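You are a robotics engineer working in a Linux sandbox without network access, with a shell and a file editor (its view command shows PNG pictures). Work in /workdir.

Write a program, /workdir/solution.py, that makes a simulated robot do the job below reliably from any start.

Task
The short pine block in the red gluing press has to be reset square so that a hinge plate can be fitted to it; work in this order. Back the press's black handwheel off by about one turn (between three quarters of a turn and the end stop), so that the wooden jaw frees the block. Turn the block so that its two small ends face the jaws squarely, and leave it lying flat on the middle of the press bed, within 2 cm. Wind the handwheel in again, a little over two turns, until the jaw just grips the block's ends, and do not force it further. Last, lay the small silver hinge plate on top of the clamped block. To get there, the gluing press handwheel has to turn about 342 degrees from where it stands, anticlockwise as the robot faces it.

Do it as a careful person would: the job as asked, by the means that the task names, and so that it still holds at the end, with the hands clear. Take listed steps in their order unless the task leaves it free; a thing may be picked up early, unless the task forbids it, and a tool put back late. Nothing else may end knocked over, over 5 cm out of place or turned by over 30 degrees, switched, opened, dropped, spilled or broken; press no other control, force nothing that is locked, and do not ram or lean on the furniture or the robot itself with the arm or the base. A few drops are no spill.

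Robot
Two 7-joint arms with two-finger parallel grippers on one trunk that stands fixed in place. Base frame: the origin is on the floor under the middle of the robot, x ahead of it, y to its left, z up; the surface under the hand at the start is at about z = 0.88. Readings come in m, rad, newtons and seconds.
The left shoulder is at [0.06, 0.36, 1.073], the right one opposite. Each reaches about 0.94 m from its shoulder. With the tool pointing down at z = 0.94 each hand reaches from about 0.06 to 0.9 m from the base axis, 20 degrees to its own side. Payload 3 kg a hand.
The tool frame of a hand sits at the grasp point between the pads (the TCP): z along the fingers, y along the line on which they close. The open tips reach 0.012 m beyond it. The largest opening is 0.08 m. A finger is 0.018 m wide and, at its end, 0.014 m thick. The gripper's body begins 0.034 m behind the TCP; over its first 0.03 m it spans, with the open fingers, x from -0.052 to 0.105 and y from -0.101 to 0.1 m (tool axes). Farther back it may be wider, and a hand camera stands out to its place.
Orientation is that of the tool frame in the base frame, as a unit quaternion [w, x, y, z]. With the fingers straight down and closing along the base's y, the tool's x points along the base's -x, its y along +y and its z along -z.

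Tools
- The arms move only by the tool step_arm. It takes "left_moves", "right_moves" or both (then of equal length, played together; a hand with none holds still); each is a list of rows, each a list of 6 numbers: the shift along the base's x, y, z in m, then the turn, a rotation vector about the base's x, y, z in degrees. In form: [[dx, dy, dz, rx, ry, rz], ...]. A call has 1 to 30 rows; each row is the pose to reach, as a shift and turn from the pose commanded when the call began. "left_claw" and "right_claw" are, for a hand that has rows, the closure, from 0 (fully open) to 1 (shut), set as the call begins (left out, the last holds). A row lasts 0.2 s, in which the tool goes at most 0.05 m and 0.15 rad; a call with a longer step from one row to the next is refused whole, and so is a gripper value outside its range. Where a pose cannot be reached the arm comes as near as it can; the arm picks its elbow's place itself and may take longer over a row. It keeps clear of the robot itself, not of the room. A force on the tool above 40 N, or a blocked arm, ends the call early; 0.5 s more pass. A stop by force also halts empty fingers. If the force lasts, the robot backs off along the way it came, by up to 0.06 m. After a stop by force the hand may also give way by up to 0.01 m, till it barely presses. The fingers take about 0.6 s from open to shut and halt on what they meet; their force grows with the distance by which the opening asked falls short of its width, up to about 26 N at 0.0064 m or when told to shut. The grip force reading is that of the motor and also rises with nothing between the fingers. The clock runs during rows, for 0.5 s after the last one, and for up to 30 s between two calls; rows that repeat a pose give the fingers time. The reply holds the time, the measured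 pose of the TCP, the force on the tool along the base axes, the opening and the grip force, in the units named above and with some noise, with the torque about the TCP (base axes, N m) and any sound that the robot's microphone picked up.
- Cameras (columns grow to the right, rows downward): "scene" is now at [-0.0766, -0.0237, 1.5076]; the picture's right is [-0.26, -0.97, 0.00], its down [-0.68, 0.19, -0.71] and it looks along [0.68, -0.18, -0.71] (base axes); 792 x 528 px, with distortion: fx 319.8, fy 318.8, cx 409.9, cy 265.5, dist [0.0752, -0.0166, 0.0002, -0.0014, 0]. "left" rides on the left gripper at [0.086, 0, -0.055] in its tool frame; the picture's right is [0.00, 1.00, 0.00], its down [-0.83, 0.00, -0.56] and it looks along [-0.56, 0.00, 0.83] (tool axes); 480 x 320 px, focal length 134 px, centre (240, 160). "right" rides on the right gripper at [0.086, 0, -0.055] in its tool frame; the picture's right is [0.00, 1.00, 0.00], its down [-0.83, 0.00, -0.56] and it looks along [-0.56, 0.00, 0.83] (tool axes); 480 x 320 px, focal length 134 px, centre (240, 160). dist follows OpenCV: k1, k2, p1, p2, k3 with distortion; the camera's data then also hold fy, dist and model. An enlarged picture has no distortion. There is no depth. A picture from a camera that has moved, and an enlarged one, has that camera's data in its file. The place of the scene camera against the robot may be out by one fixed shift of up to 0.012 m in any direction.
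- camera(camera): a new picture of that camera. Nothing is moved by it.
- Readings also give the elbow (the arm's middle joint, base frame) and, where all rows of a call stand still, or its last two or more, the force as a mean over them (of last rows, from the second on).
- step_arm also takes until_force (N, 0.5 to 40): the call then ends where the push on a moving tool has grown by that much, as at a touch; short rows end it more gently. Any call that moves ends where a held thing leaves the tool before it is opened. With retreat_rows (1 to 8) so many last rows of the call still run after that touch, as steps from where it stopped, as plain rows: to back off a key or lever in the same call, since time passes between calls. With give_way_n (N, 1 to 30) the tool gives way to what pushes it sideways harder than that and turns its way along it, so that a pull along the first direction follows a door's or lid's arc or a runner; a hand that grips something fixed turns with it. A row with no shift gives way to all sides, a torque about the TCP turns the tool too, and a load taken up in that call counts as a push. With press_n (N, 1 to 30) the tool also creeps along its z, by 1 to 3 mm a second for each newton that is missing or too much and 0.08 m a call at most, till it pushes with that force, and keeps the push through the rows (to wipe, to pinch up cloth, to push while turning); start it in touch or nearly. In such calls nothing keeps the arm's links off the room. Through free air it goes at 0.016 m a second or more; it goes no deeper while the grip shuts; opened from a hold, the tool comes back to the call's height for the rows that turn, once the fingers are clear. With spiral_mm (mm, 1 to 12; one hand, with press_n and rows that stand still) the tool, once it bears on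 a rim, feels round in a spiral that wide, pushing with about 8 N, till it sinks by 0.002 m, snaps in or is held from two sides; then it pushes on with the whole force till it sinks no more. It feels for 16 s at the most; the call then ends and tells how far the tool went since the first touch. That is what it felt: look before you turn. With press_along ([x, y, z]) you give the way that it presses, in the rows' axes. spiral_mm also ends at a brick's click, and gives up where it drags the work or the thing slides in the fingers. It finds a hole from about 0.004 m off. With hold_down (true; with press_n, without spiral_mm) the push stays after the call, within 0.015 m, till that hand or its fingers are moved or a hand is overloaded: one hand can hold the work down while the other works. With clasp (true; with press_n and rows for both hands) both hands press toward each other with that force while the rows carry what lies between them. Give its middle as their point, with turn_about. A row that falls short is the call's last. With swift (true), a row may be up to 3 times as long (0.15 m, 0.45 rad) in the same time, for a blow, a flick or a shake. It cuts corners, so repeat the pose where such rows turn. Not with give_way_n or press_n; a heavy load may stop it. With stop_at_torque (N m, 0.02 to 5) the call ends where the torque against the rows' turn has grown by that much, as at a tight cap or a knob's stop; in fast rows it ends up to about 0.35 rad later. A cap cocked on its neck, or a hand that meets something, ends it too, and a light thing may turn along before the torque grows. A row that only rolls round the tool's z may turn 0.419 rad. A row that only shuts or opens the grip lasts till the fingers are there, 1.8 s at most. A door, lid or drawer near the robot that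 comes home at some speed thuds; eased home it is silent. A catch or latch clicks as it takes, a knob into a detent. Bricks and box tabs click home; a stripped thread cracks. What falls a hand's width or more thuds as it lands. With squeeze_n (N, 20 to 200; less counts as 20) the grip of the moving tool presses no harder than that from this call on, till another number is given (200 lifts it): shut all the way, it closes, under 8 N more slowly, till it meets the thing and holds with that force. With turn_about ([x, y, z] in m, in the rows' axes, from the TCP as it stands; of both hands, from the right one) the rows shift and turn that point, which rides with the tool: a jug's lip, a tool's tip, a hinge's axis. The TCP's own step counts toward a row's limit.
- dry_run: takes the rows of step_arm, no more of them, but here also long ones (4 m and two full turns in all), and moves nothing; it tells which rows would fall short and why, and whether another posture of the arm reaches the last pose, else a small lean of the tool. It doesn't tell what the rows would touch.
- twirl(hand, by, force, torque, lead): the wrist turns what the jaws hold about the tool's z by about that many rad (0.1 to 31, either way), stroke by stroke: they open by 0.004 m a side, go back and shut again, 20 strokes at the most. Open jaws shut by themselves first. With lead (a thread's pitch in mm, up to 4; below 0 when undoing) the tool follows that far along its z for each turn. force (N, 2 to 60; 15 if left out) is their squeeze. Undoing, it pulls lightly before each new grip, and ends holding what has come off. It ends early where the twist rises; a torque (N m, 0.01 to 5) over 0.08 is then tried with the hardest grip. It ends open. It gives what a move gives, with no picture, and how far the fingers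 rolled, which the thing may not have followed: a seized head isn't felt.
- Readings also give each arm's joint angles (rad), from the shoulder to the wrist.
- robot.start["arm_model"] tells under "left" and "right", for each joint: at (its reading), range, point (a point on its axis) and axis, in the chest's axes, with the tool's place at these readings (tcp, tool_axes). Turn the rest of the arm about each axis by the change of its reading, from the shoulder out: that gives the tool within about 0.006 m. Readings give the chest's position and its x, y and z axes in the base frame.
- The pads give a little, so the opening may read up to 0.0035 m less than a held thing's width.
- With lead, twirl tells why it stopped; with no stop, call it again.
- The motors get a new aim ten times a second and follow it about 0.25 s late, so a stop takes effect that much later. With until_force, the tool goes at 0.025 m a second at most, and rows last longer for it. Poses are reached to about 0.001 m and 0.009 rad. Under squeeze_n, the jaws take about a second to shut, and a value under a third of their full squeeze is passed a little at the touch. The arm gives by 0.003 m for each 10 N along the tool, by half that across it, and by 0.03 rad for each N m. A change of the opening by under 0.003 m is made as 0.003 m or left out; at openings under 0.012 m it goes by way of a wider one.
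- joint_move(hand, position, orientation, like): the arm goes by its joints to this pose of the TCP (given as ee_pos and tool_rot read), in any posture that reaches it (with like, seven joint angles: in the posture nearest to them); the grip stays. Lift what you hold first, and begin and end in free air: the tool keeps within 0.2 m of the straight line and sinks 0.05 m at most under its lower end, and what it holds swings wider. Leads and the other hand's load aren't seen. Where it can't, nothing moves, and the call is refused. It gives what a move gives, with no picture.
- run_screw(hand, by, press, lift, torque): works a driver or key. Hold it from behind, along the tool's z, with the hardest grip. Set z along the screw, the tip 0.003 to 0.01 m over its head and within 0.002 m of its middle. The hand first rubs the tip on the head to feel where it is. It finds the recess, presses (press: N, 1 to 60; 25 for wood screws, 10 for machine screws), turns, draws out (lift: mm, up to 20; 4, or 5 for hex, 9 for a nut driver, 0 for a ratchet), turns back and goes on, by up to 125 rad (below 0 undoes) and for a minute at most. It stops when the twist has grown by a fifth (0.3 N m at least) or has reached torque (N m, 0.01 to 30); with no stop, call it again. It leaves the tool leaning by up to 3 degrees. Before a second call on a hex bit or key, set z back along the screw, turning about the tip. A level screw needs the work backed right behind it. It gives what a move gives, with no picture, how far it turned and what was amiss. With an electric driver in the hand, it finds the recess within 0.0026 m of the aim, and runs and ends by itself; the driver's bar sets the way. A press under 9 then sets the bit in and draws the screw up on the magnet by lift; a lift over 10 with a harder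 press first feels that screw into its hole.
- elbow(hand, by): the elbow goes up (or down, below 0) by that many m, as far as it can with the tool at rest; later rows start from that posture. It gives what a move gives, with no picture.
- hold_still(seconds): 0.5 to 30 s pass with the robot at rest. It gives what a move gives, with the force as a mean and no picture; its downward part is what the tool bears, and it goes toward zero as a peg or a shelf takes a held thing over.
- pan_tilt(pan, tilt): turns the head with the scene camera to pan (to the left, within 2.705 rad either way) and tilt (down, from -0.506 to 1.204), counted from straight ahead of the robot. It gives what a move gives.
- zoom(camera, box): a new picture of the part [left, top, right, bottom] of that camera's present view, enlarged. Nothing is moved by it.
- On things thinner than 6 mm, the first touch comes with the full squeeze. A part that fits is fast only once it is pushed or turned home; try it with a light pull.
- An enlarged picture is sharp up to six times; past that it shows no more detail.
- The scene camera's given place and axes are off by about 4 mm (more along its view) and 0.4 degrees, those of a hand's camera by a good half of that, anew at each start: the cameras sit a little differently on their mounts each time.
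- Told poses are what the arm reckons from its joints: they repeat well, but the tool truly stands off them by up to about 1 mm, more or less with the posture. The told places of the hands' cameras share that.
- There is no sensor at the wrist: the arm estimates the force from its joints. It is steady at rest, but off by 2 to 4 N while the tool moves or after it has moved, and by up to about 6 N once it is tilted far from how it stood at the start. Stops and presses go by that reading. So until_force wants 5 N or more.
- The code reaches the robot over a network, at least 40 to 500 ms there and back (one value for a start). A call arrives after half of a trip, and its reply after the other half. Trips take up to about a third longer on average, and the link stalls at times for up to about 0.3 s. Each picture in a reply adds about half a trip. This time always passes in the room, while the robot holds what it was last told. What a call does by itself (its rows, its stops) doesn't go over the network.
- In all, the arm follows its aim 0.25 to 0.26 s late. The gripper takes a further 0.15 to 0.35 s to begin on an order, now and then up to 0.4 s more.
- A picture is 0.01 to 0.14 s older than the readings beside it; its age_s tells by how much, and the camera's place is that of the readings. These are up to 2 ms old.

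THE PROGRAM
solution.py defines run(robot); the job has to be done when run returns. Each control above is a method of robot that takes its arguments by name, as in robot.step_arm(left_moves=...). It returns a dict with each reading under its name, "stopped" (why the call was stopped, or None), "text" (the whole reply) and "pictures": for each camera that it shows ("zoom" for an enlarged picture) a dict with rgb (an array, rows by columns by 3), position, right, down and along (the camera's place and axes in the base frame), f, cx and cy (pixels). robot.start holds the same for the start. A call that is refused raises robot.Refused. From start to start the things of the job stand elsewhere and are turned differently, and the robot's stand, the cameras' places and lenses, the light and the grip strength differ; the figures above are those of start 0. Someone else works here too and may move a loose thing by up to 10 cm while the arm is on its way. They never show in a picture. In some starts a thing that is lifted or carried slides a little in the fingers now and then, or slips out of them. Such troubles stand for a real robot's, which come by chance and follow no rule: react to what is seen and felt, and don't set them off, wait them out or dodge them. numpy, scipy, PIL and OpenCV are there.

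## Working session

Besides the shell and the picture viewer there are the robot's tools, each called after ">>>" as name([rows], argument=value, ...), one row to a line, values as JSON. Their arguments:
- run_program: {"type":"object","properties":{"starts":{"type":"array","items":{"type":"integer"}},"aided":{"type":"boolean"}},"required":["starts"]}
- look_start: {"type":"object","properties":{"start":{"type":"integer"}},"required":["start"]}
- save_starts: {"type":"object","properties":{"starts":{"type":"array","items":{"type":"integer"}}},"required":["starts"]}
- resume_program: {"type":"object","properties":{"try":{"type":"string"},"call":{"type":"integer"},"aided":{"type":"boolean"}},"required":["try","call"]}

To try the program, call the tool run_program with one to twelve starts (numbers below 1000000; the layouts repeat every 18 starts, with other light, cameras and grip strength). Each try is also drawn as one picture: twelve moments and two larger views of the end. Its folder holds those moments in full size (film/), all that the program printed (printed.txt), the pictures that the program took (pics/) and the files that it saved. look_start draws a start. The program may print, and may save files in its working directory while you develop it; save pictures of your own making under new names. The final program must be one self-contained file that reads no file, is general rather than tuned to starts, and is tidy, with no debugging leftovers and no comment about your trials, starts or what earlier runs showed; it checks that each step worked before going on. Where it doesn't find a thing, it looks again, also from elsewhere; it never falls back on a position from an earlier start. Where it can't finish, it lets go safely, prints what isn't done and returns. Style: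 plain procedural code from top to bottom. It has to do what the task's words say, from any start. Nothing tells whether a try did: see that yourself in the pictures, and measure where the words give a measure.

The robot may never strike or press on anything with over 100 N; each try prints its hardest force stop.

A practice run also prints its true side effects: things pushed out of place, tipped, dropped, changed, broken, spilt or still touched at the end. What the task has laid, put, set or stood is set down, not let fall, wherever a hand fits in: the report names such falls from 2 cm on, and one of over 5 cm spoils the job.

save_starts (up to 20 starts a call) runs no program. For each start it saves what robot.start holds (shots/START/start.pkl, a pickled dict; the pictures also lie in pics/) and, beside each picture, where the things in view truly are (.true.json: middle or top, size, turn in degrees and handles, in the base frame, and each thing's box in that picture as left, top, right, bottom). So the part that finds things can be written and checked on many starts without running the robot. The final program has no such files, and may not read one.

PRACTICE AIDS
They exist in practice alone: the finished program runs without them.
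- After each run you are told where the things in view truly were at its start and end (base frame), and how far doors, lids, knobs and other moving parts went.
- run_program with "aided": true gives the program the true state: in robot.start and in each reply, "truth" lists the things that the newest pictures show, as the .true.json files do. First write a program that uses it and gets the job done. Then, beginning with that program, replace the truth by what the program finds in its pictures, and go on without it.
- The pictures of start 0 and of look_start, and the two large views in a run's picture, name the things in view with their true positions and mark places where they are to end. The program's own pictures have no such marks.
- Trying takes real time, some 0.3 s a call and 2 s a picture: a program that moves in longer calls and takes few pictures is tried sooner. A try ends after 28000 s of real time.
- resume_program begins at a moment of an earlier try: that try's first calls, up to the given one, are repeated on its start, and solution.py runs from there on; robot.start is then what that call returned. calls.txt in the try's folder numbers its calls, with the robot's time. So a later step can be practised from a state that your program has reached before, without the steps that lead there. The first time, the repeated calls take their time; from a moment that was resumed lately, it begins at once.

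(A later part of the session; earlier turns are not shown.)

>>> run_program(starts=[0,3,8,10,14], aided=true)

```text
start 0: the program ran to its end; ended at 1241 s after 537 calls; force stops 0; side effects: none; picture: runs/030_start0/film.png
truly, at the start (base frame, m): gluing press handwheel middle [0.278, -0.107, 0.952], turned to 432.0 degrees (shut 0.0, open 1080.0); pine offcut middle [0.568, -0.055, 0.916], turned 26.0 degrees; gluing press bed top [0.563, -0.1, 0.9], turned -90.0 degrees; hinge plate middle [0.56, 0.034, 0.885], turned -105.0 degrees; compressor gauge needle middle [0.732, 0.149, 1.131], turned to -0.0 degrees (shut 0.0, open 270.0); compressor switch middle [0.748, 0.05, 1.08], turned to -7.0 degrees (shut -7.0, open 7.0); compressor regulator middle [0.74, 0.005, 1.13], turned to -0.0 degrees (shut 0.0, open 180.0); back right screw middle [0.59, 0.239, 0.967], turned to 1800.0 degrees (shut 0.0, open 1800.0); compressor drain valve middle [0.715, 0.153, 0.935], turned to -0.0 degrees (shut 0.0, open 90.0); compressor relief pull middle [0.712, -0.07, 1.01], slid to -0.0 (shut 0.0, open 0.008); thick packers drawer middle [0.845, 0.033, 1.226], slid to -0.0 (shut 0.0, open 0.13); glue pot switch middle [0.596, -0.518, 0.906], turned to -7.0 degrees (shut -7.0, open 7.0); coach screws drawer middle [0.845, 0.033, 1.307], slid to 0.0 (shut 0.0, open 0.13); compressor fan middle [0.825, -0.096, 1.12], turned to 0.0 degrees (shut 0.0, open 360.0); cork sanding block middle [0.507, 0.15, 0.896], turned 8.0 degrees; steel knobs drawer middle [0.845, 0.305, 1.226], slid to 0.0 (shut 0.0, open 0.13)
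truly, at the end (base frame, m): gluing press handwheel middle [0.278, -0.098, 0.943], turned to 912.4 degrees (shut 0.0, open 1080.0); pine offcut middle [0.575, -0.1, 0.916], turned 0.0 degrees; gluing press bed top [0.563, -0.1, 0.9], turned -90.0 degrees; hinge plate middle [0.578, -0.098, 0.937], turned -90.0 degrees; gluing press jaw middle [0.516, -0.1, 0.922], slid to 0.0253 (shut 0.0, open 0.03); compressor relief pull middle [0.712, -0.07, 1.01], slid to -0.0 (shut 0.0, open 0.008); compressor regulator middle [0.74, 0.005, 1.13], turned to -0.0 degrees (shut 0.0, open 180.0); compressor switch middle [0.748, 0.05, 1.08], turned to -7.0 degrees (shut -7.0, open 7.0); cork sanding block middle [0.507, 0.15, 0.896], turned 8.0 degrees; compressor fan middle [0.825, -0.096, 1.12], turned to 0.0 degrees (shut 0.0, open 360.0); compressor drain valve middle [0.715, 0.153, 0.935], turned to -0.0 degrees (shut 0.0, open 90.0); air clamp ram middle [0.45, -0.79, 0.968], slid to -0.0 (shut 0.0, open 0.045); odd fixings drawer middle [0.845, -0.103, 1.226], slid to 0.0 (shut 0.0, open 0.13); thick packers drawer middle [0.845, 0.033, 1.226], slid to -0.0 (shut 0.0, open 0.13); glue brush middle [0.408, -0.562, 0.887], turned 80.0 degrees; carpenter pencil middle [0.83, 0.099, 0.884], turned 70.0 degrees
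truly, parts that move: gluing press handwheel turns from 0 (shut) to 1080 (open) degrees: 432 at the start, 86.3 to 912.5 on the way, 912.4 at the end; compressor gauge needle turns from 0 (shut) to 270 (open) degrees: -0 at the start, -0 to -0 on the way, -0 at the end; compressor switch turns from -7 (shut) to 7 (open) degrees: -7 at the start, -7 to -7 on the way, -7 at the end; compressor regulator turns from 0 (shut) to 180 (open) degrees: -0 at the start, -0 to -0 on the way, -0 at the end; back right screw turns from 0 (shut) to 1800 (open) degrees: 1800 at the start, 1800 to 1800 on the way, 1800 at the end; compressor drain valve turns from 0 (shut) to 90 (open) degrees: -0 at the start, -0 to -0 on the way, -0 at the end; compressor relief pull slides from 0 (shut) to 8 (open) mm: -0 at the start, -0 to -0 on the way, -0 at the end; thick packers drawer slides from 0 (shut) to 130 (open) mm: -0 at the start, -0 to -0 on the way, -0 at the end

start 3: the program crashed; ended at 1034 s after 448 calls; force stops 1, the hardest at 40 N; side effects: none; picture: runs/030_start3/film.png
truly, at the start (base frame, m): gluing press handwheel middle [0.328, -0.057, 0.952], turned to 432.0 degrees (shut 0.0, open 1080.0); pine offcut middle [0.618, -0.005, 0.916], turned 26.0 degrees; gluing press bed top [0.613, -0.05, 0.9], turned -90.0 degrees; hinge plate middle [0.692, 0.095, 0.885], turned -155.0 degrees; compressor regulator middle [0.79, 0.055, 1.13], turned to -0.0 degrees (shut 0.0, open 180.0); compressor switch middle [0.798, 0.1, 1.08], turned to -7.0 degrees (shut -7.0, open 7.0); front right screw middle [0.52, 0.289, 0.982], turned to 0.0 degrees (shut 0.0, open 1800.0); compressor relief pull middle [0.762, -0.02, 1.01], slid to -0.0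 (shut 0.0, open 0.008); thick packers drawer middle [0.895, 0.083, 1.226], slid to -0.0 (shut 0.0, open 0.13); compressor drain valve middle [0.765, 0.203, 0.935], turned to -0.0 degrees (shut 0.0, open 90.0); gluing press jaw middle [0.553, -0.05, 0.922], slid to 0.012 (shut 0.0, open 0.03); cork sanding block middle [0.44, 0.112, 0.896], turned 8.0 degrees; coach screws drawer middle [0.895, 0.083, 1.307], slid to 0.0 (shut 0.0, open 0.13); odd fixings drawer middle [0.895, -0.053, 1.226], slid to 0.0 (shut 0.0, open 0.13); brackets drawer middle [0.895, 0.083, 1.388], slid to 0.0 (shut 0.0, open 0.13); steel knobs drawer middle [0.895, 0.355, 1.226], slid to 0.0 (shut 0.0, open 0.13)
truly, at the end (base frame, m): gluing press handwheel middle [0.328, -0.048, 0.943], turned to 913.0 degrees (shut 0.0, open 1080.0); pine offcut middle [0.625, -0.05, 0.916], turned 0.0 degrees; gluing press bed top [0.613, -0.05, 0.9], turned -90.0 degrees; hinge plate middle [0.625, -0.051, 0.937], turned -90.0 degrees; gluing press jaw middle [0.566, -0.05, 0.922], slid to 0.0254 (shut 0.0, open 0.03); compressor relief pull middle [0.762, -0.02, 1.01], slid to -0.0 (shut 0.0, open 0.008); compressor regulator middle [0.79, 0.055, 1.13], turned to -0.0 degrees (shut 0.0, open 180.0); compressor fan middle [0.875, -0.046, 1.12], turned to 0.0 degrees (shut 0.0, open 360.0); cork sanding block middle [0.44, 0.112, 0.896], turned 8.0 degrees; compressor drain valve middle [0.765, 0.203, 0.935], turned to -0.0 degrees (shut 0.0, open 90.0); air clamp ram middle [0.5, -0.74, 0.968], slid to -0.0 (shut 0.0, open 0.045); odd fixings drawer middle [0.895, -0.053, 1.226], slid to 0.0 (shut 0.0, open 0.13); thick packers drawer middle [0.895, 0.083, 1.226], slid to -0.0 (shut 0.0, open 0.13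); carpenter pencil middle [0.88, 0.149, 0.884], turned 70.0 degrees; glue pot plug middle [0.963, -0.22, 1.059], turned -90.0 degrees; glue brush middle [0.458, -0.512, 0.887], turned 80.0 degrees
truly, parts that move: gluing press handwheel turns from 0 (shut) to 1080 (open) degrees: 432 at the start, 86.7 to 913.2 on the way, 913 at the end; compressor regulator turns from 0 (shut) to 180 (open) degrees: -0 at the start, -0 to -0 on the way, -0 at the end; compressor switch turns from -7 (shut) to 7 (open) degrees: -7 at the start, -7 to -7 on the way, -7 at the end; front right screw turns from 0 (shut) to 1800 (open) degrees: 0 at the start, 0 to 0 on the way, 0 at the end; compressor relief pull slides from 0 (shut) to 8 (open) mm: -0 at the start, -0 to -0 on the way, -0 at the end; thick packers drawer slides from 0 (shut) to 130 (open) mm: -0 at the start, -0 to -0 on the way, -0 at the end; compressor drain valve turns from 0 (shut) to 90 (open) degrees: -0 at the start, -0 to -0 on the way, -0 at the end; gluing press jaw slides from 0 (shut) to 30 (open) mm: 12 at the start, 2.4 to 25.4 on the way, 25.4 at the end
Traceback (most recent call last):
  File "solution.py", line 1028, in run
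    pose, place, yaw, tilt, gap = held
    ^^^^^^^^^^^^^^^^^^^^^^^^^^^
TypeError: cannot unpack non-iterable NoneType object

start 8: the program ran to its end; ended at 1528 s after 691 calls; force stops 1, the hardest at 40 N; side effects: none; picture: runs/030_start8/film.png
truly, at the start (base frame, m): gluing press handwheel middle [0.328, -0.107, 0.952], turned to 432.0 degrees (shut 0.0, open 1080.0); pine offcut middle [0.618, -0.055, 0.916], turned 26.0 degrees; gluing press bed top [0.613, -0.1, 0.9], turned -90.0 degrees; hinge plate middle [0.388, 0.025, 0.885], turned -38.0 degrees; compressor switch middle [0.798, 0.05, 1.08], turned to -7.0 degrees (shut -7.0, open 7.0); compressor regulator middle [0.79, 0.005, 1.13], turned to -0.0 degrees (shut 0.0, open 180.0); back right screw middle [0.64, 0.239, 0.967], turned to 1800.0 degrees (shut 0.0, open 1800.0); front right screw middle [0.52, 0.239, 0.982], turned to 0.0 degrees (shut 0.0, open 1800.0); compressor drain valve middle [0.765, 0.153, 0.935], turned to -0.0 degrees (shut 0.0, open 90.0); compressor relief pull middle [0.762, -0.07, 1.01], slid to -0.0 (shut 0.0, open 0.008); thick packers drawer middle [0.895, 0.033, 1.226], slid to -0.0 (shut 0.0, open 0.13); glue brush middle [0.458, -0.562, 0.887], turned 80.0 degrees; glue pot switch middle [0.646, -0.518, 0.906], turned to -7.0 degrees (shut -7.0, open 7.0); steel knobs drawer middle [0.895, 0.305, 1.226], slid to 0.0 (shut 0.0, open 0.13); cork sanding block middle [0.44, 0.116, 0.896], turned 8.0 degrees; gluing press jaw middle [0.553, -0.1, 0.922], slid to 0.012 (shut 0.0, open 0.03)
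truly, at the end (base frame, m): gluing press handwheel middle [0.328, -0.098, 0.943], turned to 913.4 degrees (shut 0.0, open 1080.0); pine offcut middle [0.625, -0.099, 0.916], turned 0.0 degrees; gluing press bed top [0.613, -0.1, 0.9], turned -90.0 degrees; hinge plate middle [0.627, -0.097, 0.937], turned -90.0 degrees; gluing press jaw middle [0.566, -0.1, 0.922], slid to 0.0254 (shut 0.0, open 0.03); compressor relief pull middle [0.762, -0.07, 1.01], slid to -0.0 (shut 0.0, open 0.008); compressor regulator middle [0.79, 0.005, 1.13], turned to -0.0 degrees (shut 0.0, open 180.0); compressor switch middle [0.798, 0.05, 1.08], turned to -7.0 degrees (shut -7.0, open 7.0); cork sanding block middle [0.44, 0.116, 0.896], turned 8.0 degrees; odd fixings drawer middle [0.895, -0.103, 1.226], slid to 0.0 (shut 0.0, open 0.13); compressor drain valve middle [0.765, 0.153, 0.935], turned to -0.0 degrees (shut 0.0, open 90.0); thick packers drawer middle [0.895, 0.033, 1.226], slid to -0.0 (shut 0.0, open 0.13); drill bits drawer middle [0.895, -0.103, 1.307], slid to -0.0 (shut 0.0, open 0.13); glue pot plug middle [0.963, -0.27, 1.059], turned -90.0 degrees; carpenter pencil middle [0.88, 0.099, 0.884], turned 70.0 degrees; glue pot cord middle [0.905, -0.331, 0.916]
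truly, parts that move: gluing press handwheel turns from 0 (shut) to 1080 (open) degrees: 432 at the start, 87.4 to 913.6 on the way, 913.4 at the end; compressor switch turns from -7 (shut) to 7 (open) degrees: -7 at the start, -7 to -7 on the way, -7 at the end; compressor regulator turns from 0 (shut) to 180 (open) degrees: -0 at the start, -0 to -0 on the way, -0 at the end; back right screw turns from 0 (shut) to 1800 (open) degrees: 1800 at the start, 1800 to 1800 on the way, 1800 at the end; front right screw turns from 0 (shut) to 1800 (open) degrees: 0 at the start, 0 to 0 on the way, 0 at the end; compressor drain valve turns from 0 (shut) to 90 (open) degrees: -0 at the start, -0 to -0 on the way, -0 at the end; compressor relief pull slides from 0 (shut) to 8 (open) mm: -0 at the start, -0 to -0 on the way, -0 at the end; thick packers drawer slides from 0 (shut) to 130 (open) mm: -0 at the start, -0 to -0 on the way, -0 at the end

start 10: the program ran to its end; ended at 1059 s after 470 calls; force stops 0; side effects: none; picture: runs/030_start10/film.png
truly, at the start (base frame, m): gluing press handwheel middle [0.228, -0.107, 0.952], turned to 432.0 degrees (shut 0.0, open 1080.0); pine offcut middle [0.518, -0.055, 0.916], turned 26.0 degrees; gluing press bed top [0.513, -0.1, 0.9], turned -90.0 degrees; hinge plate middle [0.604, 0.094, 0.885], turned -40.0 degrees; compressor switch middle [0.698, 0.05, 1.08], turned to -7.0 degrees (shut -7.0, open 7.0); compressor regulator middle [0.69, 0.005, 1.13], turned to -0.0 degrees (shut 0.0, open 180.0); back right screw middle [0.54, 0.239, 0.967], turned to 1800.0 degrees (shut 0.0, open 1800.0); compressor drain valve middle [0.665, 0.153, 0.935], turned to -0.0 degrees (shut 0.0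, open 90.0); front right screw middle [0.42, 0.239, 0.982], turned to 0.0 degrees (shut 0.0, open 1800.0); front right screw thread middle [0.42, 0.239, 0.962], slid to 0.0 (shut 0.0, open 0.015); compressor relief pull middle [0.662, -0.07, 1.01], slid to -0.0 (shut 0.0, open 0.008); thick packers drawer middle [0.795, 0.033, 1.226], slid to -0.0 (shut 0.0, open 0.13); glue pot switch middle [0.546, -0.518, 0.906], turned to -7.0 degrees (shut -7.0, open 7.0); gluing press jaw middle [0.453, -0.1, 0.922], slid to 0.012 (shut 0.0, open 0.03); carpenter pencil middle [0.78, 0.099, 0.884], turned 70.0 degrees; cork sanding block middle [0.34, 0.029, 0.896], turned 8.0 degrees
truly, at the end (base frame, m): gluing press handwheel middle [0.228, -0.098, 0.943], turned to 912.9 degrees (shut 0.0, open 1080.0); pine offcut middle [0.525, -0.1, 0.916], turned 0.0 degrees; gluing press bed top [0.513, -0.1, 0.9], turned -90.0 degrees; hinge plate middle [0.526, -0.099, 0.937], turned 179.0 degrees; gluing press jaw middle [0.466, -0.1, 0.922], slid to 0.0254 (shut 0.0, open 0.03); compressor relief pull middle [0.662, -0.07, 1.01], slid to -0.0 (shut 0.0, open 0.008); compressor regulator middle [0.69, 0.005, 1.13], turned to -0.0 degrees (shut 0.0, open 180.0); compressor switch middle [0.698, 0.05, 1.08], turned to -7.0 degrees (shut -7.0, open 7.0); cork sanding block middle [0.34, 0.029, 0.896], turned 8.0 degrees; compressor fan middle [0.775, -0.096, 1.12], turned to 0.0 degrees (shut 0.0, open 360.0); compressor drain valve middle [0.665, 0.153, 0.935], turned to -0.0 degrees (shut 0.0, open 90.0); front right screw middle [0.42, 0.239, 0.982], turned to 0.0 degrees (shut 0.0, open 1800.0); air clamp ram middle [0.4, -0.79, 0.968], slid to -0.0 (shut 0.0, open 0.045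); odd fixings drawer middle [0.795, -0.103, 1.226], slid to 0.0 (shut 0.0, open 0.13); thick packers drawer middle [0.795, 0.033, 1.226], slid to -0.0 (shut 0.0, open 0.13); glue brush middle [0.358, -0.562, 0.887], turned 80.0 degrees
truly, parts that move: gluing press handwheel turns from 0 (shut) to 1080 (open) degrees: 432 at the start, 86.3 to 913 on the way, 912.9 at the end; compressor switch turns from -7 (shut) to 7 (open) degrees: -7 at the start, -7 to -7 on the way, -7 at the end; compressor regulator turns from 0 (shut) to 180 (open) degrees: -0 at the start, -0 to -0 on the way, -0 at the end; back right screw turns from 0 (shut) to 1800 (open) degrees: 1800 at the start, 1800 to 1800 on the way, 1800 at the end; compressor drain valve turns from 0 (shut) to 90 (open) degrees: -0 at the start, -0 to -0 on the way, -0 at the end; front right screw turns from 0 (shut) to 1800 (open) degrees: 0 at the start, 0 to 0 on the way, 0 at the end; front right screw thread slides from 0 (shut) to 15 (open) mm: 0 at the start, 0 to 0 on the way, 0 at the end; compressor relief pull slides from 0 (shut) to 8 (open) mm: -0 at the start, -0 to -0 on the way, -0 at the end

start 14: the program ran to its end; ended at 1318 s after 614 calls; force stops 1, the hardest at 40 N; side effects: none; picture: runs/030_start14/film.png
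truly, at the start (base frame, m): gluing press handwheel middle [0.328, -0.057, 0.952], turned to 432.0 degrees (shut 0.0, open 1080.0); pine offcut middle [0.618, -0.005, 0.916], turned 26.0 degrees; gluing press bed top [0.613, -0.05, 0.9], turned -90.0 degrees; hinge plate middle [0.685, 0.128, 0.885], turned -83.0 degrees; front right screw middle [0.52, 0.289, 0.982], turned to 0.0 degrees (shut 0.0, open 1800.0); compressor switch middle [0.798, 0.1, 1.08], turned to -7.0 degrees (shut -7.0, open 7.0); compressor regulator middle [0.79, 0.055, 1.13], turned to -0.0 degrees (shut 0.0, open 180.0); compressor drain valve middle [0.765, 0.203, 0.935], turned to -0.0 degrees (shut 0.0, open 90.0); cork sanding block middle [0.475, 0.2, 0.896], turned 8.0 degrees; compressor relief pull middle [0.762, -0.02, 1.01], slid to -0.0 (shut 0.0, open 0.008); gluing press jaw middle [0.553, -0.05, 0.922], slid to 0.012 (shut 0.0, open 0.03); drill driver middle [0.863, 0.465, 1.022], turned 100.0 degrees; carpenter pencil middle [0.88, 0.149, 0.884], turned 70.0 degrees; drill driver trigger middle [0.858, 0.492, 1.039], slid to -0.0 (shut 0.0, open 0.004); front left screw middle [0.52, 0.551, 0.982], turned to 0.0 degrees (shut 0.0, open 1800.0); front left screw thread middle [0.52, 0.551, 0.962], slid to 0.0 (shut 0.0, open 0.015)
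truly, at the end (base frame, m): gluing press handwheel middle [0.328, -0.048, 0.943], turned to 913.5 degrees (shut 0.0, open 1080.0); pine offcut middle [0.625, -0.05, 0.916], turned 0.0 degrees; gluing press bed top [0.613, -0.05, 0.9], turned -90.0 degrees; hinge plate middle [0.625, -0.05, 0.937], turned 0.0 degrees; gluing press jaw middle [0.566, -0.05, 0.922], slid to 0.0254 (shut 0.0, open 0.03); compressor relief pull middle [0.762, -0.02, 1.01], slid to -0.0 (shut 0.0, open 0.008); compressor regulator middle [0.79, 0.055, 1.13], turned to -0.0 degrees (shut 0.0, open 180.0); compressor switch middle [0.798, 0.1, 1.08], turned to -7.0 degrees (shut -7.0, open 7.0); compressor fan middle [0.875, -0.046, 1.12], turned to 0.0 degrees (shut 0.0, open 360.0); cork sanding block middle [0.475, 0.2, 0.896], turned 8.0 degrees; compressor drain valve middle [0.765, 0.203, 0.935], turned to -0.0 degrees (shut 0.0, open 90.0); air clamp ram middle [0.5, -0.74, 0.968], slid to -0.0 (shut 0.0, open 0.045); front right screw middle [0.52, 0.289, 0.982], turned to 0.0 degrees (shut 0.0, open 1800.0); odd fixings drawer middle [0.895, -0.053, 1.226], slid to 0.0 (shut 0.0, open 0.13); thick packers drawer middle [0.895, 0.083, 1.226], slid to -0.0 (shut 0.0, open 0.13); glue brush middle [0.458, -0.512, 0.887], turned 80.0 degrees
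truly, parts that move: gluing press handwheel turns from 0 (shut) to 1080 (open) degrees: 432 at the start, 86.9 to 913.6 on the way, 913.5 at the end; front right screw turns from 0 (shut) to 1800 (open) degrees: 0 at the start, 0 to 0 on the way, 0 at the end; compressor switch turns from -7 (shut) to 7 (open) degrees: -7 at the start, -7 to -7 on the way, -7 at the end; compressor regulator turns from 0 (shut) to 180 (open) degrees: -0 at the start, -0 to -0 on the way, -0 at the end; compressor drain valve turns from 0 (shut) to 90 (open) degrees: -0 at the start, -0 to -0 on the way, -0 at the end; compressor relief pull slides from 0 (shut) to 8 (open) mm: -0 at the start, -0 to -0 on the way, -0 at the end; gluing press jaw slides from 0 (shut) to 30 (open) mm: 12 at the start, 2.4 to 25.4 on the way, 25.4 at the end; drill driver trigger slides from 0 (shut) to 4 (open) mm: -0 at the start, -0 to -0 on the way, -0 at the end
```

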